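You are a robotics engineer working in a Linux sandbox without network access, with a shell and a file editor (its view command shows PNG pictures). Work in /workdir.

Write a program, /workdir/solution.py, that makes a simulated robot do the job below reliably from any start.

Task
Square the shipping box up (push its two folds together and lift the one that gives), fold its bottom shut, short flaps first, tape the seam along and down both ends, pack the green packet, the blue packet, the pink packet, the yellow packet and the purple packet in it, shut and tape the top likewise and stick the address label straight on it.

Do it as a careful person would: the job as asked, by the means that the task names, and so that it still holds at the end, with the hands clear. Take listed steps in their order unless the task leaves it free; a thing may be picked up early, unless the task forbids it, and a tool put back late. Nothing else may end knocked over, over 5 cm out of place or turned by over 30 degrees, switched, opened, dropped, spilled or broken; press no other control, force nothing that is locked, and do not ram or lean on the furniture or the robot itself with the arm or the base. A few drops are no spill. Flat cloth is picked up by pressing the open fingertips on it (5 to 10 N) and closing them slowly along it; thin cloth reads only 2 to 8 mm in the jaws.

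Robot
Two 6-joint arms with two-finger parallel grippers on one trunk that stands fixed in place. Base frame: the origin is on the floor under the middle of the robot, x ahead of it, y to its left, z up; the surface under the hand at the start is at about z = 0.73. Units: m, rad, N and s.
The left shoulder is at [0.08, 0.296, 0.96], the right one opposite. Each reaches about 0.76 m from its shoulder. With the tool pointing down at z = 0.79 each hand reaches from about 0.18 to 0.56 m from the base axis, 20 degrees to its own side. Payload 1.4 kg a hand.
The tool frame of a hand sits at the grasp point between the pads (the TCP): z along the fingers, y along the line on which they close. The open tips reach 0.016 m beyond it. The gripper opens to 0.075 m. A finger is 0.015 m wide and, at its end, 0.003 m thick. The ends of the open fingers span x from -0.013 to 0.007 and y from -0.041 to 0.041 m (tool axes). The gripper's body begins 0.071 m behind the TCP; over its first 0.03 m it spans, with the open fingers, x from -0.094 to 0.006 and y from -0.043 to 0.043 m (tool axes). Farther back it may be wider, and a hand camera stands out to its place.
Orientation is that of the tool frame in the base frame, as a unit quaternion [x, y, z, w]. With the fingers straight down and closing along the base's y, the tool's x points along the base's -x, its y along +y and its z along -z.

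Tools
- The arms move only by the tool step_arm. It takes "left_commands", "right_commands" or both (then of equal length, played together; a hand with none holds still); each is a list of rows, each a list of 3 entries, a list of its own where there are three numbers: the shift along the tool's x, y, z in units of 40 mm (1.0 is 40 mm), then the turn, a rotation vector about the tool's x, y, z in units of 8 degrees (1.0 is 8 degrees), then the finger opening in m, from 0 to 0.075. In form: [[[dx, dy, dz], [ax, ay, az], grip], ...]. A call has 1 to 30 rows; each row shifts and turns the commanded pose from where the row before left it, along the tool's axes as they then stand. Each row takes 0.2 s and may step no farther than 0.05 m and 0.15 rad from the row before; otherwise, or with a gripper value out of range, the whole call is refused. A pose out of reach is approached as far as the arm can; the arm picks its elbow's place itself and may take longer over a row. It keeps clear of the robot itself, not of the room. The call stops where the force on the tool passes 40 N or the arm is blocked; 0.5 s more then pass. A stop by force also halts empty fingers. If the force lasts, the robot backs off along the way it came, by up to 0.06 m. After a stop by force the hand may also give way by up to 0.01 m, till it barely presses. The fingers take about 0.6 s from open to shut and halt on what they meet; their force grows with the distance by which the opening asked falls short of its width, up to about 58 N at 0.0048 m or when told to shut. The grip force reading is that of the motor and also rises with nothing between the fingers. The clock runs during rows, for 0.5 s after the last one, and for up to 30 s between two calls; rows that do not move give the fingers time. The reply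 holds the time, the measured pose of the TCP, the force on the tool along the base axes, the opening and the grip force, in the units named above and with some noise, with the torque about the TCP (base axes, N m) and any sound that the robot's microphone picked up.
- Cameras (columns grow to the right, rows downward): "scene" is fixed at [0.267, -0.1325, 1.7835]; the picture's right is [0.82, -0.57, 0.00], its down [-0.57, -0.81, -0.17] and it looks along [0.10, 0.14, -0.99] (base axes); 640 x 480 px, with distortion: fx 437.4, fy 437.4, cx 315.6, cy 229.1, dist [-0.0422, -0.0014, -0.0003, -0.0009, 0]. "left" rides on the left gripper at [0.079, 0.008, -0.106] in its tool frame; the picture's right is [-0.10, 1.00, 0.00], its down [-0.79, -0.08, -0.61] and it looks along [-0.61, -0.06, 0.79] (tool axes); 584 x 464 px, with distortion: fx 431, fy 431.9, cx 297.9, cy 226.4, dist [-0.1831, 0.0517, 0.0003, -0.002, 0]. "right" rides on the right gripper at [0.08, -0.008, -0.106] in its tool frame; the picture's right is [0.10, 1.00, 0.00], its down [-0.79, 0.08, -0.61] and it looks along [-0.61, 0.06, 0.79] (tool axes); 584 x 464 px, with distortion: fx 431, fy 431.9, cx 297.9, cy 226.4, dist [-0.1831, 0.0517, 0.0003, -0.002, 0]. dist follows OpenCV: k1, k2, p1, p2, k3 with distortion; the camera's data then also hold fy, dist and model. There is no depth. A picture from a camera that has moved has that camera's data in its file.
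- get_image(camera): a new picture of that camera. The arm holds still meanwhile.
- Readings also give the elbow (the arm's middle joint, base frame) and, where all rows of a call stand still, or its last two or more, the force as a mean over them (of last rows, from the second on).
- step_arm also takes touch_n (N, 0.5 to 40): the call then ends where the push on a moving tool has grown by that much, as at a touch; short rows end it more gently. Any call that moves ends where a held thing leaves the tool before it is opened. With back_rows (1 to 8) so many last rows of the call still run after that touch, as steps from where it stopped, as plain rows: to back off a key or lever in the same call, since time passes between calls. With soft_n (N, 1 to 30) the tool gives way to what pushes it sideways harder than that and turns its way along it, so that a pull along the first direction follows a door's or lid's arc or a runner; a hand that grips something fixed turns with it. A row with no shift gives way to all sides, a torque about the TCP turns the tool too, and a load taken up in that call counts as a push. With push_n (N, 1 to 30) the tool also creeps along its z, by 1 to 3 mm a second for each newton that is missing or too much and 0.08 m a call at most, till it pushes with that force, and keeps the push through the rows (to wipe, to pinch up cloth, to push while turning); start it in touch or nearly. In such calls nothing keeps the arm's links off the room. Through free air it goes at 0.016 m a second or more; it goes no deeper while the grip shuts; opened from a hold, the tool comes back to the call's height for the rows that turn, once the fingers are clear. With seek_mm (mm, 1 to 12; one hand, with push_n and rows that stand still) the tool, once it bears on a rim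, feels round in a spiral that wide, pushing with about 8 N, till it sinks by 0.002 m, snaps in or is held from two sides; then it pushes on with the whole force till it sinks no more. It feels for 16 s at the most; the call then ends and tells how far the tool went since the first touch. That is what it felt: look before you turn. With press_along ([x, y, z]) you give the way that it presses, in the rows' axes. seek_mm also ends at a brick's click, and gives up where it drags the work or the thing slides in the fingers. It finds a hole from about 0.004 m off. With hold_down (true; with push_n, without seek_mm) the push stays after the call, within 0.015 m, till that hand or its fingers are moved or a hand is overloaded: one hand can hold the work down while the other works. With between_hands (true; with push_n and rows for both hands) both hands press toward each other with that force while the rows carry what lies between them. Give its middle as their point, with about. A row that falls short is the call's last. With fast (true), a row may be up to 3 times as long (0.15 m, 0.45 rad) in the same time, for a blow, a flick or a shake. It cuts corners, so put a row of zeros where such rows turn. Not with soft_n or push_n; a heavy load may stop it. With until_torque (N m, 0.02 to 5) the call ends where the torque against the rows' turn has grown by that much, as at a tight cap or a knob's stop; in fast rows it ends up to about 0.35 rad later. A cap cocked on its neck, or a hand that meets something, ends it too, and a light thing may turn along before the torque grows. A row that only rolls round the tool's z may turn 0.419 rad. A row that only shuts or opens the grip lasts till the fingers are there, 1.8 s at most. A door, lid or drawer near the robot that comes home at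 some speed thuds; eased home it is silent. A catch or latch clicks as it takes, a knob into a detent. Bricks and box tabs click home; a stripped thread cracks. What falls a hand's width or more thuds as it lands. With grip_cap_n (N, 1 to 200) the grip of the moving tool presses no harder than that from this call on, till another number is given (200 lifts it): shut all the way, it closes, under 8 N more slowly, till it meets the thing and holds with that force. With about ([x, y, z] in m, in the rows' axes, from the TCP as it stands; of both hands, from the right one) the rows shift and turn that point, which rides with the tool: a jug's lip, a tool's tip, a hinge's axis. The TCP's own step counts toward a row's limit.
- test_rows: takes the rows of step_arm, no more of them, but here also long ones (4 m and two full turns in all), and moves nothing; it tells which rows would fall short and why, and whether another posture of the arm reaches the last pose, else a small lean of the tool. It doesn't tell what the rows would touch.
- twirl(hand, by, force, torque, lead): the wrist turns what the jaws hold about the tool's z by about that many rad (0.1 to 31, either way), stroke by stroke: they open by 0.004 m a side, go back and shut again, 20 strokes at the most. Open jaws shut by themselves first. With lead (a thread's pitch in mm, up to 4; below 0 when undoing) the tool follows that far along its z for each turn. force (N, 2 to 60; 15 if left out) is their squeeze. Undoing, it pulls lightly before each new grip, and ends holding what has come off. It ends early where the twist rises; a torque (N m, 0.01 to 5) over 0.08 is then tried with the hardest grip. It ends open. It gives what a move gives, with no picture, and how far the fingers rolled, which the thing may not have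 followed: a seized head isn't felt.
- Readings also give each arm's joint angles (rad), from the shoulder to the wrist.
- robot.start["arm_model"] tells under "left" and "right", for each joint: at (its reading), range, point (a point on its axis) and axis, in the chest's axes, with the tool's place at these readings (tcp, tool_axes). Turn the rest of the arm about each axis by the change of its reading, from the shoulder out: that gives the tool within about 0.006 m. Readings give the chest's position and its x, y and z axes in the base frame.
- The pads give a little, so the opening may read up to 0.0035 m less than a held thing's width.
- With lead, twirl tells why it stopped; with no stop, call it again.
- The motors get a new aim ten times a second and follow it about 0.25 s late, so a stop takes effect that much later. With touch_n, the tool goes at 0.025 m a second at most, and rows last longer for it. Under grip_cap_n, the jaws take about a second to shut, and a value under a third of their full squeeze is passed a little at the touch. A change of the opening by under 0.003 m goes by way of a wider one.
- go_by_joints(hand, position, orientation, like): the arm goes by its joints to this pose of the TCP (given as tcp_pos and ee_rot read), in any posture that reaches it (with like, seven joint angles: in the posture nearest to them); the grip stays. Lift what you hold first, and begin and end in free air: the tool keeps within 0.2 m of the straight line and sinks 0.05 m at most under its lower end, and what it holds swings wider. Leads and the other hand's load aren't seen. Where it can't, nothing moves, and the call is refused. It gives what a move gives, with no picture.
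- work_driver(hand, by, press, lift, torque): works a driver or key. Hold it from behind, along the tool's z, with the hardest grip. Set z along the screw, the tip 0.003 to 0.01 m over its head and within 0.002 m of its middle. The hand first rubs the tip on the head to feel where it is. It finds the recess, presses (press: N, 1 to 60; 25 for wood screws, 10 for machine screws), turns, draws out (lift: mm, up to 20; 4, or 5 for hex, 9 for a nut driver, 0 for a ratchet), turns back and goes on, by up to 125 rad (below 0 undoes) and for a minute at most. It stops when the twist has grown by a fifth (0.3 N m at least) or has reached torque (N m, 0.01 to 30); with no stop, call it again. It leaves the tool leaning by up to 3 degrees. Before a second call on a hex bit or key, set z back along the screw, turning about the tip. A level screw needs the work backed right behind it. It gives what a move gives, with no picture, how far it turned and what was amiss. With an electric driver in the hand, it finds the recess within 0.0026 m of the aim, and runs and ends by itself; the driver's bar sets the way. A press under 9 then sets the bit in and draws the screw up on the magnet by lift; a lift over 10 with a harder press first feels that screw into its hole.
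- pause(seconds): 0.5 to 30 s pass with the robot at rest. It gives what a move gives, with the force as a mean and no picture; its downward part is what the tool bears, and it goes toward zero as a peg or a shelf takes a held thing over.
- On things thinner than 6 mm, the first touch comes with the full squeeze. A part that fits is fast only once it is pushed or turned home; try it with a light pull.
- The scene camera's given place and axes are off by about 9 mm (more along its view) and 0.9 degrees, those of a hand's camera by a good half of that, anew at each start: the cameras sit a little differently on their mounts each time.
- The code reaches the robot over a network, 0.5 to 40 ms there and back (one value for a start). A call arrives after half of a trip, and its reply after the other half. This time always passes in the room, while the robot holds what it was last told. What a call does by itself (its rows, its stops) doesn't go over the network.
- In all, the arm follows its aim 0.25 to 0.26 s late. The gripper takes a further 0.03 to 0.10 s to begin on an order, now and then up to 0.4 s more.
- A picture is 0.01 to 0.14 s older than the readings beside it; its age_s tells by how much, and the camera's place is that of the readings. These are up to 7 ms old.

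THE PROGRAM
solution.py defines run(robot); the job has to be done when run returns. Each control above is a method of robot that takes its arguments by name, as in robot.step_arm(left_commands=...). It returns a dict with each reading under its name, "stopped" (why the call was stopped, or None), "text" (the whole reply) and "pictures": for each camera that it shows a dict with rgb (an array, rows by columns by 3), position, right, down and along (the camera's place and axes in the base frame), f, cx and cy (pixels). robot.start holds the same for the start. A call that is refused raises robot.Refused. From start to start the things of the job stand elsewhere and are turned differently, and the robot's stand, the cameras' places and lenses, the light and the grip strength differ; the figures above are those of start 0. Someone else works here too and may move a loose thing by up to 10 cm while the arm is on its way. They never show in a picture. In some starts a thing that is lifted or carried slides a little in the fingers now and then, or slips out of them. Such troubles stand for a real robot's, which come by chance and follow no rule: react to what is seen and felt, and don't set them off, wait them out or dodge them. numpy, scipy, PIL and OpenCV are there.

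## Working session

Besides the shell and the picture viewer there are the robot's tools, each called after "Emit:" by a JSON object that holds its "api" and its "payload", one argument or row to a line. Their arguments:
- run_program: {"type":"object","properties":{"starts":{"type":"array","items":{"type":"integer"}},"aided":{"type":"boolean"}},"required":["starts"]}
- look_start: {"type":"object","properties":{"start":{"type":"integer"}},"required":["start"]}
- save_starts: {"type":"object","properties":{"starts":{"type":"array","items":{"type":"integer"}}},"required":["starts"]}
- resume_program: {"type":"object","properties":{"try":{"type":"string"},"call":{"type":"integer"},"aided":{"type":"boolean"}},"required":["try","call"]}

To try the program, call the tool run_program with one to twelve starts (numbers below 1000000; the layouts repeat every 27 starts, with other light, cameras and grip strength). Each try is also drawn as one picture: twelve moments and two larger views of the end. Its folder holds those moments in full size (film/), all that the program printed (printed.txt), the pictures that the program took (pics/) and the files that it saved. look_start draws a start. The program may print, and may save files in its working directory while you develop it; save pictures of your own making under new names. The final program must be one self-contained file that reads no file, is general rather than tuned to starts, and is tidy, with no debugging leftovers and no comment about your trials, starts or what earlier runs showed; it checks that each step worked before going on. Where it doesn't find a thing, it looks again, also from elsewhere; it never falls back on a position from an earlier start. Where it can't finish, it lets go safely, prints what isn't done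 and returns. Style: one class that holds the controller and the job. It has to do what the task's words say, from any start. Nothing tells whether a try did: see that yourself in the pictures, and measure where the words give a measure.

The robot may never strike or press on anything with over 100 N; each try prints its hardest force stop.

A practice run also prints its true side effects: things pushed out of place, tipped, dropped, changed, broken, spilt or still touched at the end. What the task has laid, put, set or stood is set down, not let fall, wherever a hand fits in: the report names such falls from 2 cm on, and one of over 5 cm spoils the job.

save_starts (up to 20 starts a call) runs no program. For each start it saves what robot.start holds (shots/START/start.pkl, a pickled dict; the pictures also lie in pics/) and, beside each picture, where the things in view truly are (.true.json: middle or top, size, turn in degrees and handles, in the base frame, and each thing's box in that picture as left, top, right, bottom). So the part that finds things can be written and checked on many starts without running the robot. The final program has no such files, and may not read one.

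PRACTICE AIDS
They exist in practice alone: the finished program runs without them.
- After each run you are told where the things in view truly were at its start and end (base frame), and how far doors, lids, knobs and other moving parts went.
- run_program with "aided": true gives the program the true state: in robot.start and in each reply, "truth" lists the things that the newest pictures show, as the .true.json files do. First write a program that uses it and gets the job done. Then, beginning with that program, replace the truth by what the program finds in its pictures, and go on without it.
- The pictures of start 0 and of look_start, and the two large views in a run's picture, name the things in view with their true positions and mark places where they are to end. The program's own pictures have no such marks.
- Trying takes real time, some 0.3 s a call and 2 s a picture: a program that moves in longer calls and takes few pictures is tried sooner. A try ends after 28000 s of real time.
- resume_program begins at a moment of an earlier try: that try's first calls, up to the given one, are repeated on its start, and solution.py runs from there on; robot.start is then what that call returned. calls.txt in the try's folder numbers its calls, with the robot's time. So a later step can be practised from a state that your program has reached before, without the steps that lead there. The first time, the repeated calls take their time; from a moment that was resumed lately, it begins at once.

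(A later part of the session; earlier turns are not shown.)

```bash
cd /workdir; cat src/25_room* src/35_see*
```

```text
    # ---------------------------------------------------------------- clearance

    @staticmethod
    @lru_cache(maxsize=None)
    def hand_shape(opening):
        """Balls on a gripper and its camera, in the tool frame: x, y, z, radius and the room that each wants at work."""
        points = []
        for z in (0.015, 0.005, -0.005, -0.02, -0.04, -0.055):
            back = np.interp(-z, [-0.015, 0, 0.02, 0.04, 0.055], [0.006, 0.019, 0.038, 0.06, 0.092])
            thick = np.interp(-z, [-0.015, 0, 0.02, 0.04, 0.055], [0.002, 0.005, 0.012, 0.022, 0.028])
            points += [(x, s * (opening / 2 + y), z) for x in np.linspace(0.005, -back, 2 + int(back / 0.025))
                       for s in (1, -1) for y in (0, thick)]
        wide = max(0.047, opening / 2 + 0.028)
        points += [(x, y, z) for x in np.linspace(0.006, -0.094, 5) for y in np.linspace(-wide, wide, 5) for z in (-0.064, -0.09)]
        points += [(x, y, z) for x in (0.06, 0.08, 0.1) for y in (-0.025, 0, 0.025) for z in (-0.1, -0.122, -0.145)]
        balls = [(*point, 0.0) for point in points] + [(x, 0, -0.125, 0.01) for x in (0.0, 0.02, 0.04)]
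        balls = np.array(balls + [(-0.045, 0, z, 0.032) for z in (-0.11, -0.13, -0.15, -0.17, -0.2)])
        return np.c_[balls, np.minimum(BERTH, 0.17 * (0.008 - balls[:, 2]))]

    def body(self, hand, q, opening=None):
        """The balls of an arm, its gripper and its cargo in the base frame."""
        tcp, rot, points, spins = self.forward(hand, q + self.offset[hand])
        balls = np.vstack([self.hand_shape(round(self.grip[hand] if opening is None else opening, 3)), self.cargo[hand]])
        balls[:, :3] = tcp + balls[:, :3] @ rot.T
        shares, fore = np.linspace(0, 1, 7)[:, None], points[3] - points[2]
        knee = points[2] + 0.057 * fore - 0.231 * cross(spins[2], fore)
        links = np.vstack([points[1] + (points[2] - points[1]) * shares[3:], knee + (points[3] - knee) * shares, points[4],
                           (points[2] + knee) / 2 + spins[2] * [[0.025], [-0.025]]])
        motor = points[[4, 4, 3]] + SIDE[hand] * spins[4] * [[0.035], [0.07], [0.045]]
        return np.vstack([balls, np.c_[links, np.full((len(links), 2), [0.04, BERTH])], np.c_[motor, np.full((3, 2), [0.033, BERTH])]])

    def solids(self, box=None, but=()):
        """Everything solid; the box may be given in another state."""
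        box, but = box or self.box, [*but, *self.holding.values()]
        found = self.fixed + [block for name, pose in self.things.items() if name not in but for block in placed(SOLIDS[name], *pose)]
        if "box" not in but and box:
            found += self.panels(box) + [block for name, (centre, rot) in self.packed.items() if name not in but
                                         for block in placed(SOLIDS[name], box.centre + box.rot @ centre, box.rot @ rot)]
        return found

    def blocks(self, box=None, but=()):
        return stack(self.solids(box, but))

    @staticmethod
    def gaps(points, blocks):
        """Signed distance of each point from the nearest block."""
        centres, rots, halves = blocks
        normals = rots.transpose(2, 0, 1)
        beyond = np.abs(normals @ points.T - (normals * centres).sum(2, keepdims=True)) - halves.T[..., None]
        return (np.sqrt((np.maximum(beyond, 0) ** 2).sum(0)) + np.minimum(beyond.max(0), 0)).min(0)

    def room(self, balls, blocks, other=None, at_work=True):
        """The least share of its wanted room that any ball has from blocks, and from the other arm's balls."""
        want = balls[:, 4] if at_work else np.full(len(balls), BERTH)
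        share = ((self.gaps(balls[:, :3], blocks) - balls[:, 3])[want > 0] / want[want > 0]).min()
        apart = np.inf if other is None else ((cdist(balls[:, :3], other[:, :3]) - other[:, 3]).min(1) - balls[:, 3]).min()
        return np.array([share, apart / (2 * BERTH)])

    def rate(self, hand, route, scenes, others=None, floor=-np.inf):
        """How much room a route leaves, to things and to the joints' ends; the route and its joint readings."""
        path = self.inverse(hand, np.array([way.place for way in route]), np.array([way.rot for way in route]))
        score = min(1.5, self.slack(path) / 0.12)
        for k in np.argsort(self.roominess[:len(route)]):
            if score <= floor:
                break
            self.roominess[k] = self.room(self.body(hand, path[k], route[k].opening), scenes[k], others and others[k]).min()
            score = min(score, self.roominess[k])
        return score, route, path

    def clearance(self, blocks, but):
        """The share of their wanted room that blocks on the table have from the things around them."""
        return self.gaps(self.edge_points(blocks, 0.025)[0], stack(self.solids(but=but)[1:])).min() / BERTH

    def box_room(self, states, but=()):
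        """The share of its wanted room that the box has in the last of some states; on the way it may keep the room it has."""
        shares = [min(self.clearance(self.panels(box), ["box", *but]), (box.centre[0] - self.edge - 0.05) / BERTH) for box in states]
        return min(shares[-1], min(shares) + max(0.5, 1.1 - shares[0]))

    def best_of(self, judge, low, high, first=None, tries=300, enough=1.0, cost=0.0):
        """Search between low and high for the values that a judge rates highest. It may give up on values below a floor.

        Each value may have a cost per unit by which it differs from the first guess.
        """
        low, high = np.array(low, float), np.array(high, float)
        first = (low + high) / 2 if first is None else np.clip(first, low, high)
        best = []
        for i in range(tries):
            if i == 0:
                guess = first
            elif i < tries / 4:
                guess = self.random.uniform(low, high)
            else:
                parent = best[self.random.integers(len(best) if i < 0.75 * tries else 1)].values
                guess = np.clip(parent + (high - low) * self.random.normal(0, 0.15 - 0.13 * i / tries, len(low)), low, high)
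            price = np.sum(cost * np.abs(guess - first))
            floor = best[4].score + price if i > 4 else -np.inf
            if floor < enough:
                score, route, path = judge(floor, *guess)
                best = sorted(best + [Choice(min(score, enough) - price, route, path, guess)], key=lambda choice: -choice.score)[:5]
            if best[0].score >= enough:
                break
        return best[0]

    def choose(self, hand, make, low, high, scenes=None, others=None, **search):
        """The roomiest route that make() builds from values between low and high."""
        scenes = scenes or [self.blocks()] * 20
        return self.best_of(lambda floor, *values: self.rate(hand, make(*values), scenes, others, floor), low, high, **search)

    def find_spot(self, room, plan, low, high, first):
        """Values for a place of the box that has room and suits the arms: the score, the values and the routes that plan() finds."""
        best, cost = (-np.inf, None, None), 0.5 / np.subtract(high, low)
        for count in range(10):
            wish = first + (self.random.uniform(low, high) - first) * min(1.0, count / 4)
            values = self.best_of(lambda floor, *values: (room(*values), None, None), low, high, wish, 80, cost=cost).values
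            if room(*values) > best[0]:
                choices = plan(*values)
                score = min(room(*values), *(choice.score for choice in choices.values()))
                best = max(best, (score, values, choices), key=lambda found: found[0])
            if best[0] > 0.85 - 0.03 * count:
                break
        return best

    @contextmanager
    def supposing(self, box, with_gun=False):
        """For planning: take the box to be in some state, and the gun to be in the left hand."""
        kept = self.box, self.gun_hold, dict(self.holding), dict(self.load), dict(self.cargo)
        self.box = box
        if with_gun:
            self.hold_gun(*self.gun_grasp(BACKWARD_LEAN, True))
        try:
            yield
        finally:
            self.box, self.gun_hold, self.holding, self.load, self.cargo = kept

    def find_way(self, hand, goal, openings, apart):
        """Joint readings that lead to a goal round whatever is in the way, keeping so much room from the other arm."""
        scene, other = self.blocks(), self.body(OTHER[hand], self.goal[OTHER[hand]])
        reach = np.array([1.0, 1.0, 0.9, 0.6, 0.5, 0.3])

        def room(q):
            return np.min([self.room(self.body(hand, q, gap), scene, other, False) for gap in openings], 0) / [1.5, apart]

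        def nearby(q, spread):
            return np.clip(q + self.random.normal(0, spread, 6) / reach, self.low + 0.1, self.high - 0.1)

        def back_out(q):
            branch = [q]
            while room(branch[-1]).min() < 1 and len(branch) < 12:
                branch.append(max([branch[-1]] + [nearby(branch[-1], 0.012) for _ in range(25)], key=lambda q: np.minimum(room(q), 1.1).sum()))
            return branch

        trees = [[back_out(q)] for q in (self.goal[hand], goal)]
        marks = np.array(trees[0][0] + trees[1][0])
        tight = np.array([room(q) for q in marks]) - 0.1

        def free(a, b):
            count = int(np.linalg.norm((b - a) * reach) / 0.03) + 1
            for share in self.random.permutation(count) + 1:
                q = a + (b - a) * share / count
                if (room(q) < np.minimum(1, (tight + 3.3 * np.linalg.norm((marks - q) * reach, axis=1)[:, None]).min(0))).any():
                    return False
            return True

        def length(path):
            return np.linalg.norm(np.diff(path, axis=0) * reach, axis=1).sum()

        path = trees[0][0] + trees[1][0][::-1] if free(trees[0][0][-1], trees[1][0][-1]) else None
        for i in range(3000):
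            if path:
                break
            grown, far = trees[i % 2], trees[1 - i % 2]
            centre = grown[self.random.integers(len(grown))][-1] if i % 3 else (grown[0][-1] + far[0][-1]) / 2
            q = nearby(centre, self.random.uniform(0.03, 0.4))
            branch = min(grown, key=lambda branch: length([branch[-1], q]))
            if free(branch[-1], q):
                grown.append(branch + [q])
                meet = min(far, key=lambda branch: length([branch[-1], q]))
                if free(q, meet[-1]):
                    path = (grown[-1] + meet[::-1])[::1 if i % 2 == 0 else -1]
        if not path:
            raise Setback("no free way for the %s arm" % hand)
        for i in range(30 + 5 * len(path)):
            if len(path) == 2:
                break
            k = self.random.integers(1, len(path) - 1)
            between = path[k - 1] + (path[k + 1] - path[k - 1]) * self.random.uniform()
            moved = path[k] + (between - path[k]) * self.random.uniform(0.1, 0.7) * (self.random.uniform(size=6) < 0.6)
            if free(path[k - 1], path[k + 1]):
                del path[k]
            elif length([path[k - 1], moved, path[k + 1]]) < length(path[k - 1:k + 2]) and free(path[k - 1], moved) \
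                    and free(moved, path[k + 1]):
                path[k] = moved
        return path[1:]

    def travel(self, hand, goal, opening=None, speed=0.2):
        """Go to joint readings through free air. If the robot finds the way too near its other arm, take a wider one."""
        opening = self.grip[hand] if opening is None else opening
        if np.abs(goal - self.goal[hand]).max() < 1e-3 and opening == self.grip[hand]:
            return
        for apart in (1.8, 2.6, 3.4):
            path = self.find_way(hand, goal, {self.grip[hand], opening}, apart)
            self.grip[hand] = opening
            try:
                return self.swing(speed, **{hand: path})
            except OutOfReach:
                continue
        raise Setback("the %s arm can't get there" % hand)

    def approach(self, name, **choices):
        """Bring one hand or both to the starts of their routes, and see that the thing they go for is still there."""
        self.check(min(choice.score for choice in choices.values()) > 0, "there is no room to get at the " + name)
        hand, choice = next(iter(choices.items()))
        other, path = self.body(OTHER[hand], self.goal[OTHER[hand]]), choice.path[:1 if len(choices) > 1 else None]
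        if not self.push[OTHER[hand]].any() and min(self.room(self.body(hand, q), stack(FIXED), other)[1] for q in path) < 2.5:
            self.travel(OTHER[hand], PARK)
        for hand, choice in choices.items():
            self.travel(hand, choice.path[0], choice.route[0].opening)
        self.confirm(name, hand)

    @staticmethod
    def check(condition, trouble):
        if not condition:
            raise Setback(trouble)

    # ---------------------------------------------------------------- finding outlines

    @staticmethod
    def sample(image, pixels):
        pixels = pixels.astype(np.float32)
        return cv2.remap(image, pixels[..., 0], pixels[..., 1], cv2.INTER_LINEAR)

    def plan(self, view, image, height):
        """An image of a view as it falls on a level plane."""
        return self.sample(image, self.project(view, np.stack(np.broadcast_arrays(PLAN_X[:, None], PLAN_Y, height), -1)))

    @staticmethod
    def colours(view):
        """For each pixel the logarithms of red and of blue over green, and of blue."""
        if "colours" not in view:
            logs = np.log(cv2.GaussianBlur(view["rgb"].astype(np.float32), (0, 0), 0.7) + 5)
            view["colours"] = np.dstack([logs[..., ::2] - logs[..., 1:2], logs[..., 2]])
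        return view["colours"]

    def table_grey(self, views):
        """The commonest greyish colour on the table in a camera's views."""
        middle = (np.abs(PLAN_X - 0.5) < 0.22)[:, None] & (np.abs(PLAN_Y - 0.17) < 0.42)
        seen = np.vstack([self.plan(view, self.colours(view), TABLE)[middle & (self.plan(view, view["clear"], TABLE) == 255)]
                          for view in views])
        grey = np.array([0.05, -0.02])
        for radius in (0.15, 0.1, 0.06, 0.04):
            grey = np.median(seen[np.linalg.norm(seen[:, :2] - grey[:2], axis=1) < radius], 0)
        return grey.astype(np.float32)

    def likeness(self, view, name):
        """How much each pixel looks like a thing, from 0 to 1."""
        colours = self.colours(view) - self.grey[view["name"]]
        if name == "label":
            return np.clip(0.35 + colours[..., 2] / 0.8, 0, 1)
        size = np.hypot(*HUES[name])
        u, v = np.float32(HUES[name] / size)
        along, off = colours[..., 0] * u + colours[..., 1] * v, np.abs(colours[..., 0] * v - colours[..., 1] * u)
        return np.float32(np.clip(1.5 * along / size - 0.5, 0, 1) * np.clip(2 - off / (0.02 + 0.17 * np.abs(along)), 0, 1))

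    @staticmethod
    def cover(view, blocks, height):
        """The cells of a plan that blocks cover in a view."""
        cells, eye = np.zeros((len(PLAN_X), len(PLAN_Y)), np.uint8), view["place"]
        for centre, rot, half in blocks:
            corners = centre + (CORNERS * half) @ rot.T - eye
            flat = eye + corners * (height - eye[2]) / np.minimum(corners[:, 2:], -0.01)
            polygon = np.round((flat[:, 1::-1] - [PLAN_Y[0], PLAN_X[0]]) / CELL * 8).astype(np.int32)
            cv2.fillConvexPoly(cells, cv2.convexHull(polygon), 1, shift=3)
        return cells

    def in_sight(self, view, hiders, height):
        """The cells of a plan that neither the robot nor anything higher hides."""
        higher = [block for block in hiders if block[0][2] + np.abs(block[1][2]) @ block[2] > height + 0.01]
        return np.float32((self.plan(view, view["clear"], height) == 255) & (self.cover(view, higher, height) == 0))

    def search(self, name, view, shape, guess, turns, reach, hiders):
        """Where near a guess (x, y, yaw) a shape best covers the thing's colour: the score, the share in sight and the place."""
        height = np.mean([centre[2] for centre, _, _ in shape(*guess)])
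        known = self.in_sight(view, hiders, height)
        seen = self.plan(view, self.likeness(view, name), height) * known
        for turns, reach in ((turns, reach), (np.arange(-9, 10, 3), 0.03)):
            found = []
            near = (np.hypot(PLAN_X[:, None] - guess[0], PLAN_Y - guess[1]) <= reach).astype(np.uint8)
            row, column = int((guess[0] - PLAN_X[0]) / CELL), int((guess[1] - PLAN_Y[0]) / CELL)
            for turned in turns:
                inside = self.cover(view, shape(guess[0], guess[1], guess[2] + turned), height)
                ring = cv2.dilate(inside, np.ones((7, 7), np.uint8)) - inside
                ring[row, column] |= 1 - inside[row, column]
                left, top, width, depth = cv2.boundingRect(inside + ring)
                window = np.s_[top:top + depth, left:left + width]
                total = partial(cv2.filter2D, ddepth=-1, anchor=(column - left, row - top), borderType=cv2.BORDER_CONSTANT)
                scores = total(seen - 0.35 * known, kernel=np.float32(inside[window])) - total(seen, kernel=np.float32(ring[window]))
                _, score, _, (k, i) = cv2.minMaxLoc(scores, near)
                found.append((score / (0.65 * inside.sum() + 1),
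                              (guess[0] + (i - row) * CELL, guess[1] + (k - column) * CELL, guess[2] + turned)))
            score, guess = max(found)
        inside = self.cover(view, shape(*guess), height)
        return score, (known * inside).sum() / max(inside.sum(), 1), np.array(guess)

    @staticmethod
    def first_hit(eye, points, blocks):
        """How far along the way from the eye to each point the nearest block begins; infinite where there is none."""
        centres, rots, halves = blocks
        start, way = (eye - centres)[:, None] @ rots, (points - eye) @ rots + 1e-12
        ends = np.array([(sign * halves[:, None] - start) / way for sign in (1, -1)])
        enter, leave = ends.min(0).max(-1), ends.max(0).min(-1)
        return np.where((enter < leave) & (leave > 0), enter, np.inf).min(0)

    @staticmethod
    def edge_points(blocks, spacing=0.007):
        """Points along the edges of blocks, and the edges' directions."""
        points, directions = [], []
        for centre, rot, half in blocks:
            for axis in range(3):
                count = int(2 * half[axis] / spacing + 0.5)
                shares = np.eye(3)[axis] * ((2 * np.arange(count) + 1) / max(count, 1))[:, None]
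                points.append(centre + ((CORNERS[CORNERS[:, axis] < 0, None] + shares) * half).reshape(-1, 3) @ rot.T)
                directions.append(np.tile(rot[:, axis], (4 * count, 1)))
        return np.vstack(points), np.vstack(directions)

    def find_edges(self, name, view, points, directions, blocks, hiders, reach):
        """Of the points on the outline in a view: their indices, the outward directions, and how far out the true edge lies."""
        eye, sides = view["place"], cross(directions, points - view["place"])
        sides /= np.linalg.norm(sides, axis=1)[:, None]
        covered = [np.isfinite(self.first_hit(eye, points + sides * offset, blocks)) for offset in (-0.0002, 0.0002)]
        sides *= np.where(covered[0], 1, -1)[:, None]
        index = np.flatnonzero(covered[0] != covered[1])
        step = np.linalg.norm(points.mean(0) - eye) / self.lens[view["name"]][0][0, 0] / 2
        offsets = step * np.arange(-int(reach / step) - 7, int(reach / step) + 8)
        if len(index):
            index = index[np.isinf(self.first_hit(eye, points[index] + sides[index] * 0.004, blocks))]
        if len(index):
            index = index[(self.first_hit(eye, points[index], hiders) > 0.99) & (
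                self.sample(view["clear"], self.project(view, points[index, None] + sides[index, None] * offsets[::4, None])) == 255).all(1)]
        if not len(index):
            return index, sides[index], np.zeros(0), np.zeros(0)
        pixels = self.project(view, points[index, None] + sides[index, None] * offsets[:, None])
        sums = np.cumsum(self.sample(self.likeness(view, name), pixels), 1)
        within = (sums[:, 5:-5] - sums[:, :-10]) / 5
        drop = np.maximum(within - (sums[:, 10:] - sums[:, 5:-5]) / 5, 0)
        rgb = self.sample(view["rgb"].astype(np.float32), pixels)
        slope = np.linalg.norm(rgb[:, 7:-3] - rgb[:, 4:-6], axis=2)
        merit = (drop + 0.1 * within) * slope * np.exp(-0.5 * (offsets[5:-5] / reach) ** 2)
        best, rows = np.clip(merit.argmax(1), 1, merit.shape[1] - 2), np.arange(len(index))
        before, peak, after = (slope[rows, best + k] for k in (-1, 0, 1))
        nudge = np.clip((after - before) / np.maximum(2 * (2 * peak - before - after), 1e-3), -1, 1)
        weights = np.maximum(np.clip(4 * drop[rows, best] - 0.6, 0, 1), 0.5 * within[rows, best] * (peak > 25))
        return index, sides[index], offsets[best + 5] + step * (0.5 + nudge), weights

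    def fit(self, name, views, shape, guess, spread, hiders):
        """Adjust the values of a shape till its outline lies on the thing's edges. Returns them and the share that does."""
        values, spread = np.array(guess, float), np.array(spread, float)
        for reach in (0.016, 0.011, 0.007, 0.005, 0.004):
            blocks = shape(*values)
            points, directions = self.edge_points(blocks)
            moves = np.stack([self.edge_points(shape(*values + step))[0] - points for step in np.diag(spread) / 100], -1) * 100
            index, sides, offsets, weights = (np.concatenate(part) for part in zip(
                *[self.find_edges(name, view, points, directions, stack(blocks), stack(hiders), reach) for view in views]))
            jac, step = np.einsum("ni,nik->nk", sides, moves[index]), np.zeros(len(values))
            for scale in np.array([1.0, 0.6, 0.4, 0.3, 0.3]) * reach:
                trust = weights / (1 + ((offsets - jac @ step) / scale) ** 2) ** 2 / 0.003 ** 2
                step = np.linalg.solve(jac.T * trust @ jac + np.eye(len(step)), jac.T * trust @ offsets + (guess - values) / spread)
            values = values + step * spread
        return values, (weights * (np.abs(offsets - jac @ step) < 0.0025)).sum() / max(len(index), 20)
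```

```bash
cd /workdir; cat src/40_box* src/42_find* src/45_square*
```

```text
    # ---------------------------------------------------------------- the box's shape

    @staticmethod
    def panels(box):
        """Blocks of the four walls, the bottom's flaps and the top's. Axes: along the crease, away from it, outward."""
        lean = np.array([-np.cos(np.radians(box.skew)), np.sin(np.radians(box.skew)), 0])
        side = np.array([lean[1], -lean[0], 0])
        along, outward = np.array([lean, -lean, X, -X]), np.array([side, -side, -Y, Y])
        middle = np.array([X * LENGTH, -X * LENGTH, -lean * WIDTH, lean * WIDTH]) / 2 + outward * CARD / 2
        span = np.array([WIDTH, WIDTH, LENGTH, LENGTH]) / 2
        blocks = [(middle[i], np.column_stack([along[i], Z, outward[i]]), (span[i], HALF_HEIGHT[i], CARD / 2)) for i in range(4)]
        for end, up in enumerate((-Z, Z)):
            for i, angle in enumerate(np.radians(box.flaps[end])):
                away, face = up * np.cos(angle) - outward[i] * np.sin(angle), outward[i] * np.cos(angle) + up * np.sin(angle)
                blocks.append((middle[i] + up * HALF_HEIGHT[i] + away * FLAP / 2, np.column_stack([along[i], away, face]),
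                               (span[i] - 0.003, FLAP / 2, CARD / 2)))
        return [(box.centre + box.rot @ centre, box.rot @ rot, np.array(half)) for centre, rot, half in blocks]

    def set_on_table(self, box, lift=0.0):
        """The same box with its lowest corner on the table, or so far above it."""
        lowest = min(centre[2] - np.abs(rot[2]) @ half for centre, rot, half in self.panels(box))
        return box._replace(centre=box.centre + Z * (TABLE + lift - lowest))

    def lying_box(self, x, y, yaw, skew=2):
        """The open box on its front wall, with its bottom toward the robot."""
        return self.set_on_table(Box(np.array([x, y, 0.0]), about(Z, yaw) @ np.column_stack([Y, Z, X]), skew, np.zeros((2, 4))))

    def slid(self, x, y, swing):
        """States of the box as it slides to a place, swinging round."""
        box = self.box
        return [box._replace(centre=box.centre + ([x, y, box.centre[2]] - box.centre) * share, rot=about(Z, swing * share) @ box.rot)
                for share in np.linspace(0, 1, 5)]

    def side_for(self, hand, pair):
        """Of two facing walls or flaps, the one on that hand's side."""
        return max(pair, key=lambda index: SIDE[hand] * self.panels(self.box)[index][0][1])

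    def upper_end(self):
        return int(self.box.rot[2, 2] > 0)

    def upper_flap(self, box, index):
        return self.panels(box)[4 + 4 * self.upper_end() + index]

    def flap_angle(self, pair):
        return self.box.flaps[self.upper_end(), pair[0]]

    def with_flaps(self, pair, angle):
        """The box with a pair of its upper flaps at an angle."""
        flaps = self.box.flaps.copy()
        flaps[self.upper_end(), pair] = angle
        return self.box._replace(flaps=flaps)

    def seam(self):
        """The middle of the box's upper face, and axes along the seam (away and to the left), across it and up."""
        along = self.box.rot[:, 0] * np.sign(self.box.rot[:, 0] @ [1, 1, 0])
        return self.box.centre + Z * (HALF_HEIGHT[2] + CARD / 2), about(Z, heading(along))

    def inside(self, along, across, height):
        middle, frame = self.seam()
        return np.r_[middle[:2], FLOOR] + frame @ [along, across, height]

    # ---------------------------------------------------------------- finding the things

    def get_bearings(self):
        """Calibrate the arms and the cameras, and find the box, the table's edge and the things on it."""
        self.fixed, self.box, self.things = list(FIXED), None, {}
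        views, points = self.calibrate()
        self.grey = {name: self.table_grey([view for view in views if view["name"] == name]) for name in self.lens}
        rot, shift = self.level(views)
        self.shift_frame(rot, shift, views)
        self.fixed.append(self.find_leaflet(points @ rot.T + shift))
        for name in ("label", "gun", *PACKETS):
            anywhere = np.array([PLAN_X.mean(), PLAN_Y.mean(), HEIGHTS[name]]), UPRIGHT
            found = self.locate(name, views[:1], anywhere, 1.0)
            found = self.locate(name, views, found.pose, 0.01, 1) if found.sure else self.locate(name, views, anywhere, 1.0)
            self.check(found.sure, "the %s isn't in sight" % name)
            self.things[name] = found.pose
        self.gun_home, self.edge = self.things["gun"], self.find_table_edge(views[0])
        self.fixed.append((np.array([self.edge - 0.23, 0.77, 0.5]), UPRIGHT, np.array([0.2, 0.3, 0.47])))  # furniture beside the robot

    def level(self, views):
        """Find the flat box, and tilt the frame till the box lies level on the table. Returns the turn and the shift."""
        score, _, guess = self.search("box", views[0], lambda *values: self.panels(self.lying_box(*values)),
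                                      (PLAN_X.mean(), PLAN_Y.mean(), 0), range(-45, 46, 10), 0.4, self.fixed)
        box = self.lying_box(*guess)
        values, share = self.fit("box", views, lambda *values: self.panels(box._replace(
            centre=box.centre + values[:3], rot=turn(values[3:]) @ box.rot)), np.zeros(6), [0.02] * 3 + [0.05] * 3, self.fixed)
        self.check(score > 0.5 and share > 0.5, "the flat box isn't in sight")
        rot = turn(values[3:] * [-1, -1, 0])
        self.box = self.lying_box(*guess[:2] + values[:2], guess[2] + np.degrees(values[5]))
        return rot, self.box.centre - rot @ (box.centre + values[:3])

    def find_leaflet(self, points):
        """The leaflet that leans behind the work, as a wide wall through the features on it."""
        points, best = points[(points[:, 0] > self.box.centre[0] + 0.15) & (points[:, 2] > TABLE + 0.04) & (points[:, 1] > -0.12)], []
        for _ in range(300 * (len(points) > 8)):
            a, b, c = points[self.random.choice(len(points), 3, replace=False)]
            normal = unit(cross(b - a, c - a) + 1e-9)
            on = points[np.abs((points - a) @ normal) < 0.004]
            if abs(normal[0]) > 0.6 and len(on) > len(best):
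                best = on
        self.check(len(best) >= 8, "the leaflet isn't in sight")
        normal = np.linalg.svd(best - best.mean(0))[2][2]
        rot = axes(Z - normal * normal[2], Y - normal * normal[1])
        foot = best.mean(0) - rot[:, 2] * (best[:, 2].mean() - TABLE) / rot[2, 2]
        return foot + rot @ [0.003, 0, 0.17], rot, np.array([0.003, 0.33, 0.17])

    def find_table_edge(self, view):
        """How far ahead the table begins: the farthest long line with something darker on its near side."""
        known = self.in_sight(view, self.solids(), TABLE) * (self.cover(view, self.panels(self.box), TABLE) == 0)
        bright, columns = self.plan(view, self.colours(view)[..., 2], TABLE), np.flatnonzero(np.abs(PLAN_Y - 0.2) < 0.38)
        steps = np.where(np.minimum(known[3:], known[:-3]) > 0, np.minimum(bright[3:] - bright[:-3], 0.3), 0.0)
        lines = [(steps[np.round(row + slope * (columns - columns.mean())).astype(int), columns].mean(), PLAN_X[row + 2])
                 for row in range(15, int((self.box.centre[0] - PLAN_X[0]) / CELL)) for slope in np.linspace(-0.07, 0.07, 15)]
        return max([x for strength, x in lines if strength > max(0.06, 0.9 * max(lines)[0])], default=0.2)

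    def locate(self, name, views, expected, reach, searched=None):
        """Search some of the views within reach of an expected pose, or state of the box, and fit the outline in all."""
        hiders, most = self.solids(but=[name]), {"box": 30, "gun": 180}.get(name, 90) * (reach > 0.02)
        spread = [0.01, 0.01, 8, 8][:4 if name == "box" and not expected.flaps.any() and expected.skew > 20 else 3]

        def pose(x, y, yaw, skewed=0.0):
            centre, rot = np.array([x, y, expected[0][2]]), about(Z, yaw) @ expected[1]
            return self.set_on_table(Box(centre, rot, expected.skew + skewed, expected.flaps)) if name == "box" else (centre, rot)

        def shape(*values):
            return self.panels(pose(*values)) if name == "box" else placed(OUTLINES[name], *pose(*values))

        score, seen, place = max((self.search(name, view, shape, (*expected[0][:2], 0), range(-most, most + 1, 12), reach, hiders)
                                  for view in views[:searched]), key=lambda found: found[0] + 0.3 * found[1])
        values, share = self.fit(name, views, shape, [*place, 0][:len(spread)], spread, hiders)
        return Sighting(seen > 0.25 and score > 0.3 * seen and share > 0.5, score / max(seen, 0.25) + 2 * share, seen, pose(*values))

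    def follow(self, name, views, tolerance):
        """Look for a thing where it is expected, then all round. Notes its pose if that is off by more than a tolerance.

        Returns the share of it that is in sight, and whether it has moved or gone.
        """
        states = [self.box, *self.maybe] if name == "box" else [self.things[name]]
        dropped = states if name == "box" else [(np.r_[states[0][0][:2], HEIGHTS[name]], states[0][1])]
        for guesses, reach in ((states, 0.01), (dropped, 0.15 if name == "box" else 0.5)):
            found = max((self.locate(name, views, guess, reach) for guess in guesses), key=lambda found: found[:2])
            if found.sure or found.seen < 0.5 and name not in self.lost:
                break
            self.lost.add(name)
        if not found.sure:
            return 0.0, name in self.lost
        self.lost.discard(name)
        turned = np.linalg.norm(turn_of(found.pose[1] @ states[0][1].T))
        off = np.linalg.norm(found.pose[0] - states[0][0]) + turned * (0.1 if name in ("box", "gun") else 0.03)
        if off > tolerance and name == "box":
            self.box = found.pose
        elif off > tolerance:
            self.things[name] = found.pose
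        return found.seen, bool(off > max(tolerance, 0.007))

    def survey(self, name, views, tolerance):
        """Follow a thing in some views and the others in the first. Returns its share in sight, and which have moved."""
        seen, moved = self.follow(name, views, tolerance)
        others = [other for other in ("box", *self.things) if other != name and other not in self.holding.values()]
        return seen, [name] * moved + [other for other in others if self.follow(other, views[:1], 0.015)[1] and other not in self.lost]

    def take_stock(self, name="box"):
        """Bring the poses up to date. Till the wanted thing is well in sight, the arms make way and then look for themselves."""
        for count, hand in enumerate((None, None) + HANDS * 3):
            if count == 1:
                self.park()
            around = (self.box if name == "box" else self.things[name])[0]
            views = [self.look("scene")] + (self.peek(hand, around + self.random.normal(0, 0.012 * count, 3) * [1, 1, 0]) if hand else [])
            if self.survey(name, views, 0.0)[0] > (0.6 if count == 0 else 0.3):
                self.maybe = []
                return
        raise Setback("the %s isn't in sight" % name)

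    def confirm(self, name, hand):
        """See that things are where they were; a small one is also looked at from the hand that goes for it."""
        views = [self.look(camera) for camera in (["scene"] if name == "box" else ["scene", hand])]
        moved = self.survey(name, views, 0.015 if name == "box" else 0.0)[1]
        self.check(not moved, "not where it was: " + ", ".join(moved))

    def peek(self, hand, point, bearing=None):
        """A picture of a point from a hand, if it finds a place for it. A bearing is the wished direction of view, as a heading."""
        scene, (eye, lens) = self.blocks(), self.mount[hand]
        wish = heading(point - ARM_ROOT * [1, SIDE[hand], 1]) if bearing is None else bearing

        def judge(floor, yaw, pitch, roll, distance):
            camera = about(Z, yaw) @ about(Y, 90 + pitch) @ about(Z, roll)
            place, tool = point - camera[:, 2] * distance, camera @ lens.T
            hidden = self.first_hit(place, (point + 0.1 * (place - point))[None], scene)[0] < 1
            score, route, path = self.rate(hand, [Way(place - tool @ eye, tool, self.grip[hand])], [scene], None, floor)
            return score - hidden, route, path

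        choice = self.best_of(judge, [wish - 45, 25, -180, 0.22], [wish + 45, 85 if bearing is None else 50, 180, 0.4])
        if choice.score < 0.7:
            return []
        self.travel(OTHER[hand], PARK)
        self.travel(hand, choice.path[0])
        return [self.look(hand)]

    def park(self):
        for hand in sorted(HANDS, key=lambda hand: -self.pose(hand)[0][2]):
            self.travel(hand, PARK)

    # ---------------------------------------------------------------- squaring

    @staticmethod
    def fold_frame(box):
        """The point on the table under the lying box's left fold, and axes that run ahead, to the left and up."""
        frame = about(Z, heading(box.rot[:, 0]) - 90)
        return np.r_[box.centre[:2], TABLE] + frame @ Y * (LENGTH + WIDTH * np.cos(np.radians(box.skew))) / 2, frame

    def on_folds(self, box, skew, tilt, force=0.0, out=0.0, lifts=(0.0045, 0.0045), down=0.0):
        """Waypoints for shut fingertips that push the two folds together, with the box so skewed and its front wall so tilted.

        As it opens, the box is drawn toward the middle, where the right arm can follow it.
        """
        origin, frame = self.fold_frame(box)
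        left = LENGTH * np.array([0, np.cos(np.radians(tilt)), np.sin(np.radians(tilt))])
        right = WIDTH * np.array([0, -np.cos(np.radians(skew - tilt)), np.sin(np.radians(skew - tilt))])
        drawn = np.clip(origin[1] - 0.3, 0, 0.115) * np.clip((skew - max(30, box.skew)) / 60, 0, 1)
        hinge, apart, opened = origin - frame @ Y * (LENGTH + drawn), unit(left - right), np.clip((skew - 20) / 100, 0, 1.1)
        return dict(left=touch(hinge + frame @ (left + apart * [1, 1, 0] * out + Z * lifts[0]),
                               frame @ leaning(10, -27 - 13 * opened, 15), 0.0, -frame @ apart * force - Z * down),
                    right=touch(hinge + frame @ (right - apart * out + Z * lifts[1]),
                                frame @ leaning(24 - 4 * opened, 29 + opened, -18), 0.0, frame @ apart * force - Z * down))

    def plan_square(self, box, but=()):
        """How well both arms can follow the folds of a lying box."""
        ways, skew = partial(self.on_folds, box), box.skew * (box.skew > 20)
        steps = [ways(skew, 0, 0, 0.02 if skew else 0.012, (0.03, 0.03)), ways(skew, 0), ways(max(skew, 38), 14), ways(75, 19),
                 ways(135, 33), ways(88, 0.7, 0, 0.035)]
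        scenes = [self.blocks(but=["box", *but])] * len(steps)
        return {hand: Choice(*self.rate(hand, [step[hand] for step in steps], scenes), None) for hand in HANDS}

    def lay_out(self):
        """Bring the flat box to where it can be squared, with the gun out of the way."""
        def states(x, y, yaw):
            return self.slid(x, y, yaw + 90 - heading(self.box.rot[:, 0]))

        def room(*values):
            way = states(*values)
            squared = self.lying_box(*way[-1].centre[:2], values[2], 90)
            return min(self.box_room(way, ["gun"]), self.box_room([squared], ["gun"]),
                       *(choice.score for choice in self.plan_square(way[-1], ["gun"]).values()))

        here = (*self.box.centre[:2], heading(self.box.rot[:, 0]) - 90)
        low, high = np.array([0.31, 0.13, -15]), np.array([0.44, 0.29, 15])
        values = self.best_of(lambda floor, *values: (room(*values), None, None), low, high, (0.385, 0.2, 0), 200, cost=0.3 / (high - low)).values
        stay = room(*here) > min(room(*values), 1) - 0.25 and np.all((low - 0.01 < here) & (here < high + 0.01))
        way = states(*(here if stay else values))
        self.stow_gun(max(self.fold_frame(box)[0][1] for box in way) + 0.08)
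        if not stay:
            self.slide_flat(way)

    def slide_flat(self, states):
        """Press on the flat box with both hands and draw it over the table."""
        start, end = self.fold_frame(states[0]), self.fold_frame(states[-1])

        def route(x, y, *angles):
            return [touch(origin + frame @ [x, y, z], frame @ leaning(*angles), 0.0, -Z * push) for (origin, frame), z, push in (
                (start, 0.04, 0), (start, 0.018, 0), (start, 0.009, 3), (end, 0.009, 3), (end, 0.04, 0))]

        scenes, cost = [self.blocks(but=["box"])] * 5, np.array([2, 2, 0, 0, 0])
        choices = dict(left=self.choose("left", route, [-0.09, -0.1, 0, -20, -40], [0.0, -0.03, 40, 30, 40], scenes,
                                        first=[-0.03, -0.04, 15, 0, 0], cost=cost),
                       right=self.choose("right", route, [-0.09, -0.37, 0, -20, -40], [0.0, -0.24, 40, 30, 40], scenes,
                                         first=[-0.03, -0.28, 15, 20, 0], cost=cost))
        self.approach("box", **choices)
        self.box, self.maybe = states[-1], []
        for k, speed in ((1, 0.08), (2, 0.02), (3, 0.05), (4, 0.06)):
            self.move(speed, **{hand: choice.route[k] for hand, choice in choices.items()})
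        self.take_stock()

    def span(self):
        return np.linalg.norm(self.tips("left") - self.tips("right"))

    def pop_open(self, ways, height):
        """Push the flat box's folds together and lift them till the walls give. The right fingertip goes so high on its fold."""
        self.move_both(0.02, [ways(0, 0, 0, 0.012, (0.002, 0.002), 2)])
        level = np.array([self.tips(hand)[2] for hand in HANDS]) - TABLE + [0.0, height]
        lifted = partial(ways, 0, 0, out=0.003, lifts=level + [0.03, 0.026])
        self.move_both(0.02, [ways(0, 0, 0, 0.012, level + 0.001), ways(0, 0, 1, 0.003, level), ways(0, 0, 5, 0.003, level)])
        for speed, force in ((0.04, 7), (0.1, 12)):
            if self.span() > 0.395:
                self.move_both(speed, [lifted(force)])
        before = self.span()
        if before > 0.395:
            self.move_both(0.1, [lifted(27)] * 2)
            self.move_both(0.05, [ways(27, 11, 22), ways(38, 14, 11)])
            if 0.33 < self.span() < before - 0.008:
                return True
            if self.span() > 0.33:
                self.move_both(0.06, [ways(0, 0, 5, 0.003, level + 0.01), ways(0, 0, 2, 0.003, level + 0.001), ways(0, 0, 0, 0.014, level + 0.003)])
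        self.move_both(0.08, [ways(0, 0, 0, 0.014, (0.04, 0.04))])
        return False

    def open_box(self, height):
        """Open the box far beyond square and hold it there till the creases have set, so that it springs back to square."""
        box, ways = self.box, partial(self.on_folds, self.box)
        self.approach("box", **self.plan_square(box))
        self.maybe = [self.lying_box(*np.mean([way.place[:2] for way in ways(skew, 0).values()], 0), heading(box.rot[:, 0]) - 90, skew)
                      for skew in (2, 30, 50, 70, 110, 90)]
        if box.skew > 20:
            self.move_both(0.04, [ways(box.skew, 0, 0, 0.015), ways(box.skew, 0, 3), ways(box.skew + 5, 10, 4)])
        elif not self.pop_open(ways, height):
            return
        self.move_both(0.09, [ways(*step) for step in ((55, 16, 6), (75, 19, 4), (95, 23, 3), (115, 28, 3), (135, 33, 4))
                              if step[0] > box.skew + 10])
        self.state = self.robot.pause(seconds=8)
        self.move_both(0.09, [ways(120, 26, 2), ways(108, 17, 1.5), ways(96, 6, 1), ways(90, 0.7, 0.3), ways(88, 0.7, 0, 0.035),
                              ways(88, 0.7, 0, 0.035, (0.025, 0.025))])
        self.box = self.maybe.pop()

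    def square(self):
        """Square the box up; it ends lying on its front wall."""
        self.take_stock()
        for height in (0.006, 0.0075, 0.0045, 0.006):
            if self.box.skew > 82 or abs(self.box.rot[2, 2]) > 0.5:
                return
            if self.box.skew < 20:
                self.lay_out()
            self.open_box(height)
            self.take_stock()
        self.check(self.box.skew > 82, "the box doesn't stay square")
```

```bash
cd /workdir; cat src/50_turn* src/55_flaps*
```

```text
    # ---------------------------------------------------------------- turning the box

    def rolled(self, pair, x, y, bearing):
        """States of the box as it is lifted, rolled a quarter turn away and set down, with its axis on a new bearing."""
        box, axis = self.box, self.panels(self.box)[self.side_for("left", pair)][1][:, 2]
        return [self.set_on_table(box._replace(centre=box.centre + ([x, y, 0] - box.centre) * share,
                                               rot=about(Z, (bearing - heading(axis)) * share) @ about(axis, 90 * share) @ box.rot), lift)
                for share, lift in zip(ROLLING, LIFTS)]

    def plan_roll(self, pair, states):
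        """Routes that hold the box between two walls as in a lathe: open fingertips drive it and shut ones are a pivot.

        Till flaps keep the box square, the driving fingertips have to lie across the creases.
        """
        scenes, raised = [self.blocks(state) for state in states], 0.015 * (pair == LONG and abs(self.box.rot[2, 2]) < 0.5)
        grips = {hand: [(centre + rot @ [0, raised, CARD / 2 + 0.025 * (k in (0, len(states) - 1))], rot)
                        for k, (centre, rot, _) in enumerate(self.panels(state)[self.side_for(hand, pair)] for state in states)]
                 for hand in HANDS}

        def drive(hand, spin, *leans):
            return [touch(point, rot @ about(Z, spin) @ about(Y, 180 + np.interp(share, [0, 1], leans)), OPEN)
                    for (point, rot), share in zip(grips[hand], ROLLING)]

        def pivot(hand, spin, across, down):
            return [touch(point, about(Z, heading(-rot[:, 2]) + across) @ about(Y, 90 + down) @ about(Z, spin), 0.0)
                    for point, rot in grips[hand]]

        plans = []
        for driver in HANDS:
            resting = self.choose(OTHER[driver], partial(pivot, OTHER[driver]), [-110, -35, 0], [110, 35, 40], scenes, tries=200)
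            for spin, play in ((90, 30), (-90, 30)) if pair == SHORT else ((0, 60), (-110, 60), (110, 60)):
                plans.append({OTHER[driver]: resting, driver: self.choose(
                    driver, partial(drive, driver), [spin - play, -42, -42], [spin + play, 42, 42], scenes, tries=150)})
                if plans[-1][driver].score >= min(resting.score, 0.9):
                    break
            if min(choice.score for choice in plans[-1].values()) > 0.9:
                break
        return max(plans, key=lambda plan: min(choice.score for choice in plan.values()))

    def roll_box(self, pair, first):
        """Roll the box a quarter turn, to a place near a first choice."""
        _, values, choices = self.find_spot(lambda *values: self.box_room(self.rolled(pair, *values)),
                                            lambda *values: self.plan_roll(pair, self.rolled(pair, *values)),
                                            [0.31, 0.08, first[2] - 15], [0.45, 0.26, first[2] + 15], first)
        self.approach("box", **choices)
        self.box, self.maybe = self.rolled(pair, *values)[-1], [self.box]
        routes = {hand: choice.route for hand, choice in choices.items()}
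        pressed = {hand: [way._replace(push=unit(far.place + far.rot[:, 2] * 0.015 - way.place - way.rot[:, 2] * 0.015) * SQUEEZE)
                          for way, far in zip(routes[hand], routes[OTHER[hand]])] for hand in HANDS}
        self.move(0.04, **{hand: [routes[hand][1], pressed[hand][1]] for hand in HANDS})
        self.move(0.08, **{hand: route[2:-1] for hand, route in pressed.items()})
        self.move(0.05, **{hand: route[-2:] for hand, route in routes.items()})
        self.take_stock()

    def stand_on_top(self):
        """Turn the squared box till its bottom is up."""
        self.square()
        if self.box.rot[2, 2] > -0.5:
            self.roll_box(SHORT, (0.38, 0.15, 90))
        self.check(self.box.rot[2, 2] < -0.5, "the box hasn't turned")

    def turn_over(self):
        """Turn the box onto an end wall and on till it stands on its bottom."""
        self.take_stock()
        if self.box.rot[2, 2] < -0.5:
            self.roll_box(LONG, (0.39, 0.16, 107))
        if abs(self.box.rot[2, 2]) < 0.5:
            self.roll_box(LONG, (0.38, 0.11, 115))
        self.check(self.box.rot[2, 2] > 0.5, "the box hasn't turned")

    def plan_steer(self, states):
        """The best route for either hand that pinches an upright long flap and slides the box."""
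        states = [states[0], *states, states[-1]]
        scenes, plans = [self.blocks(state) for state in states], []

        def route(index, spin, along, lean):
            return [touch(centre + rot @ [along, FLAP / 2 - depth, 0], axes(-rot[:, 1], rot[:, 2] * spin) @ about(Y, lean), 0.04)
                    for (centre, rot, _), depth in zip((self.upper_flap(state, index) for state in states), [-0.025] + [0.02] * 5 + [-0.025])]

        for hand in HANDS:
            for index in LONG:
                plans += [(hand, self.choose(hand, partial(route, index, spin), [-0.08, -60], [0.08, 60], scenes, tries=40)) for spin in (1, -1)]
        return dict([max(plans, key=lambda plan: plan[1].score)])

    def steer(self, states):
        (hand, choice), = self.plan_steer(states).items()
        if choice.score < 0.5:
            states = self.slid(*states[2].centre[:2], np.degrees(turn_of(states[2].rot @ states[0].rot.T)[2]))
            (hand, choice), = self.plan_steer(states).items()
        self.approach("box", **{hand: choice})
        self.box, self.maybe = states[-1], states[:-1:2]
        self.move(0.07, **{hand: choice.route[1]})
        self.fingers(4, **{hand: 0.0})
        self.move(0.1, wait=1, **{hand: [way._replace(opening=0.0) for way in choice.route[2:-1]]})
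        self.fingers(3, **{hand: 0.04})
        self.move(0.1, **{hand: choice.route[-1]})
        self.take_stock()

    def bring_box(self, low, high, first, fit, plan):
        """Steer the box to a place and a heading of its seam where it has room and is fit for the work, unless it is so already.

        fit() rates the box's place quickly and plan() finds routes for it. Returns those for the place it ends in.
        """
        def states(x, y, bearing):
            return self.slid(x, y, bearing - heading(self.seam()[1][:, 0]))

        def room(*values):
            way = states(*values)
            with self.supposing(way[-1]):
                suited = fit()
            return min(self.box_room(way), suited)

        def routes(*values):
            with self.supposing(states(*values)[-1]):
                return plan()

        wanted = 0.6
        for _ in range(4):
            if fit() > wanted or self.flap_angle(LONG) > 20:
                choices = plan()
                if min(choice.score for choice in choices.values()) > wanted or self.flap_angle(LONG) > 20:
                    return choices
            score, first, _ = self.find_spot(room, routes, low, high, first)
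            wanted = min(wanted, score - 0.25)
            self.check(score > 0, "there is no room to work on the box")
            self.steer(states(*first))
        raise Setback("the box doesn't get to its place")

    # ---------------------------------------------------------------- flaps

    def fold_tracks(self, pair, onward):
        """States of the box as two facing flaps fold together, and for each hand the point of its flap and the push on it.

        The pushes cancel. They trail the flaps' turn, so that the flap that stands more upright bears the greater moment.
        """
        angles = np.maximum((0, 0, 14, 30, 48, *onward), self.flap_angle(pair))
        states, reach = [self.with_flaps(pair, angle) for angle in angles], REACH[pair[0]]
        tracks = {hand: [] for hand in HANDS}
        for k, (state, angle) in enumerate(zip(states, angles)):
            for hand in HANDS:
                centre, rot, half = self.upper_flap(state, self.side_for(hand, pair))
                push = rot @ [0, np.interp(angle, [0, 30, 60, 100], [0.1, 0.5, 0.5, 0.0]), -1] * np.interp(angle, *CREASE) * (k > 1)
                tracks[hand].append((centre + rot @ [0, reach - FLAP / 2, 0.003 if k else 0.025], push * 2 * half[0] / reach))
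        return states, tracks

    def bend(self, hand, pair):
        """How far a flap is folded, by the place of the fingertips on it."""
        centre, rot, _ = self.upper_flap(self.with_flaps(pair, 0), self.side_for(hand, pair))
        _, up, outward = (self.tips(hand) - centre) @ rot + Y * FLAP / 2
        return np.degrees(np.arctan2(-outward, up))

    def plan_fold(self, hand, pair, states, track, others):
        """A route on which the shut fingertips follow a track on their flap."""
        outward = self.panels(self.box)[self.side_for(hand, pair)][1][:, 2]
        along = cross(Z, outward)
        angles = np.array([state.flaps[self.upper_end(), pair[0]] for state in states])

        def route(spin, twist, *leans):
            inward, sideways = np.interp(angles, [0, 92, 145], leans[:3]), np.interp(angles, [0, 92, 145], leans[3:])
            return [touch(point, about(outward, sideways[k]) @ about(along, inward[k]) @ axes(-Z, along)
                          @ about(Z, spin + twist * angles[k] / angles[-1]), 0.0, push) for k, (point, push) in enumerate(track)]

        scenes, plans = [self.blocks(state) for state in states], []
        for spin in (165, 90, 150, 0, -90):
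            plans.append(self.choose(hand, route, [spin - 45, -40, 40, 10, -15, -45, -45, -30], [spin + 45, 40, 70, 60, 40, 45, 45, 30],
                                     scenes, others, first=[spin, 0, 52, 40, 18, 0, 0, 0], tries=250))
            if plans[-1].score > 0.85:
                break
        return max(plans, key=lambda plan: plan.score)

    def plan_short(self):
        """Routes for both hands; the first keeps to its own side of the box."""
        states, tracks = self.fold_tracks(SHORT, (72, 92, (92 + OVERFOLD) / 2, OVERFOLD))
        middle, frame = self.seam()
        fence = np.array([(*middle + frame @ [0.016, b, h], 0, 0) for b in np.arange(-0.08, 0.09, 0.02) for h in np.arange(0, 0.2, 0.02)])
        right = self.plan_fold("right", SHORT, states, tracks["right"], [fence] * len(states))
        return dict(right=right, left=self.plan_fold("left", SHORT, states, tracks["left"], [self.body("right", q, 0.0) for q in right.path]))

    def fold_short(self):
        """Fold both short flaps and hold them far down inside till they stay."""
        self.take_stock()
        if self.flap_angle(SHORT) >= 90:
            return
        choices = self.bring_box([0.32, 0.04, 68], [0.41, 0.22, 100], (0.36, 0.11, 82), lambda: 1.0, self.plan_short)
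        self.approach("box", **choices)
        routes, hold = {hand: choice.route for hand, choice in choices.items()}, 15 if self.flap_angle(SHORT) else 10
        self.move(0.07, **{hand: route[1:] for hand, route in routes.items()})
        bends = [self.bend(hand, SHORT) for hand in HANDS]
        bent = min(bends) > OVERFOLD - 14
        if bent:
            self.state = self.robot.pause(seconds=hold)
        self.box = self.with_flaps(SHORT, 90)._replace(skew=90) if bent else self.with_flaps(SHORT, 0.5 * min(bends))
        self.move(0.1, **{hand: [way._replace(push=np.zeros(3)) for way in route[-2:3:-1] + route[:1] * (hold > 10)]
                          for hand, route in routes.items()})
        self.check(bent, "the short flaps don't go down")

    def astride(self, point, slant, pitch, push=np.zeros(3), opening=0.0, tilt=0.0):
        """The right hand with its right fingertip on a point and the other, raised by a tilt, toward the far side of the seam."""
        tool = self.seam()[1] @ about(Z, slant) @ about(X, tilt) @ about(Y, 90 + pitch)
        return touch(point + tool[:, 1] * opening / 2, tool, opening, np.r_[push, cross(tool @ [0, -opening / 2, 0.015], push)])

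    def plan_long(self):
        """Routes for both hands; the right one ends with its fingers spread on both flaps, clear of the tape's start.

        Fingertips stick on card, so the hand tilts to lift the one that travels as the fingers spread.
        """
        states, tracks = self.fold_tracks(LONG, (68, 90, 90, 90, 90))
        along = self.seam()[1][:, 0]
        shares = [state.flaps[self.upper_end(), LONG[0]] / 90 for state in states]
        openings, tilts = [0.0] * (len(states) - 2) + [SPREAD] * 2, [0] * (len(states) - 3) + [10, 10, 0]

        def route(shift, slant, pitch, first_slant, first_pitch):
            return [self.astride(point + along * shift, np.interp(share, [0, 1], [first_slant, slant]),
                                 np.interp(share, [0, 1], [first_pitch, pitch]), push * (1 + 0.015 * tilt), opening, tilt)
                    for (point, push), share, opening, tilt in zip(tracks["right"], shares, openings, tilts)]

        right = self.choose("right", route, [0.0, 42, 42, 55, 10], [0.08, 54, 75, 90, 25], [self.blocks(state) for state in states],
                            [None] * (len(states) - 1) + [self.gun_sweep(slice(5))], first=[0.05, 50, 62, 65, 18], tries=400,
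                            cost=np.array([1, 0.003, 0.008, 0, 0]))
        left = self.plan_fold("left", LONG, states, [(point + along * right.values[0], push) for point, push in tracks["left"]],
                              [self.body("right", q, opening) for q, opening in zip(right.path, openings)])
        return dict(right=right, left=left)

    def fold_long(self, choices):
        """Fold both long flaps and leave the right hand holding them. They catch on short flaps that have sprung back."""
        self.approach("box", **choices)
        left, right = choices["left"].route, choices["right"].route
        self.move(0.06, left=left[1:5], right=right[1:5])
        if min(self.bend(hand, LONG) for hand in HANDS) < 25:
            self.move(0.08, left=left[1::-1], right=right[1::-1])
            self.box = self.with_flaps(SHORT, 65)
            raise Setback("the long flaps catch on the short ones")
        self.box, self.springy = self.with_flaps(LONG, 90), self.flap_angle(LONG) < 90
        self.move(0.06, left=left[5:7], right=right[5:7])
        self.check(min(self.bend(hand, LONG) for hand in HANDS) > 75, "the long flaps don't shut")
        self.move(0.06, right=[Way(*(a + (b - a) * share for a, b in zip(*right[7:9]))) for share in np.minimum(np.arange(8) / 5, 1)]
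                  + [self.bear_down("right", right[-1], 13.5)])
        off = left[-1]._replace(push=np.zeros(3))
        self.move(0.06, left=[off, off._replace(place=off.place - off.rot[:, 2] * 0.02 + Z * 0.01)])
```

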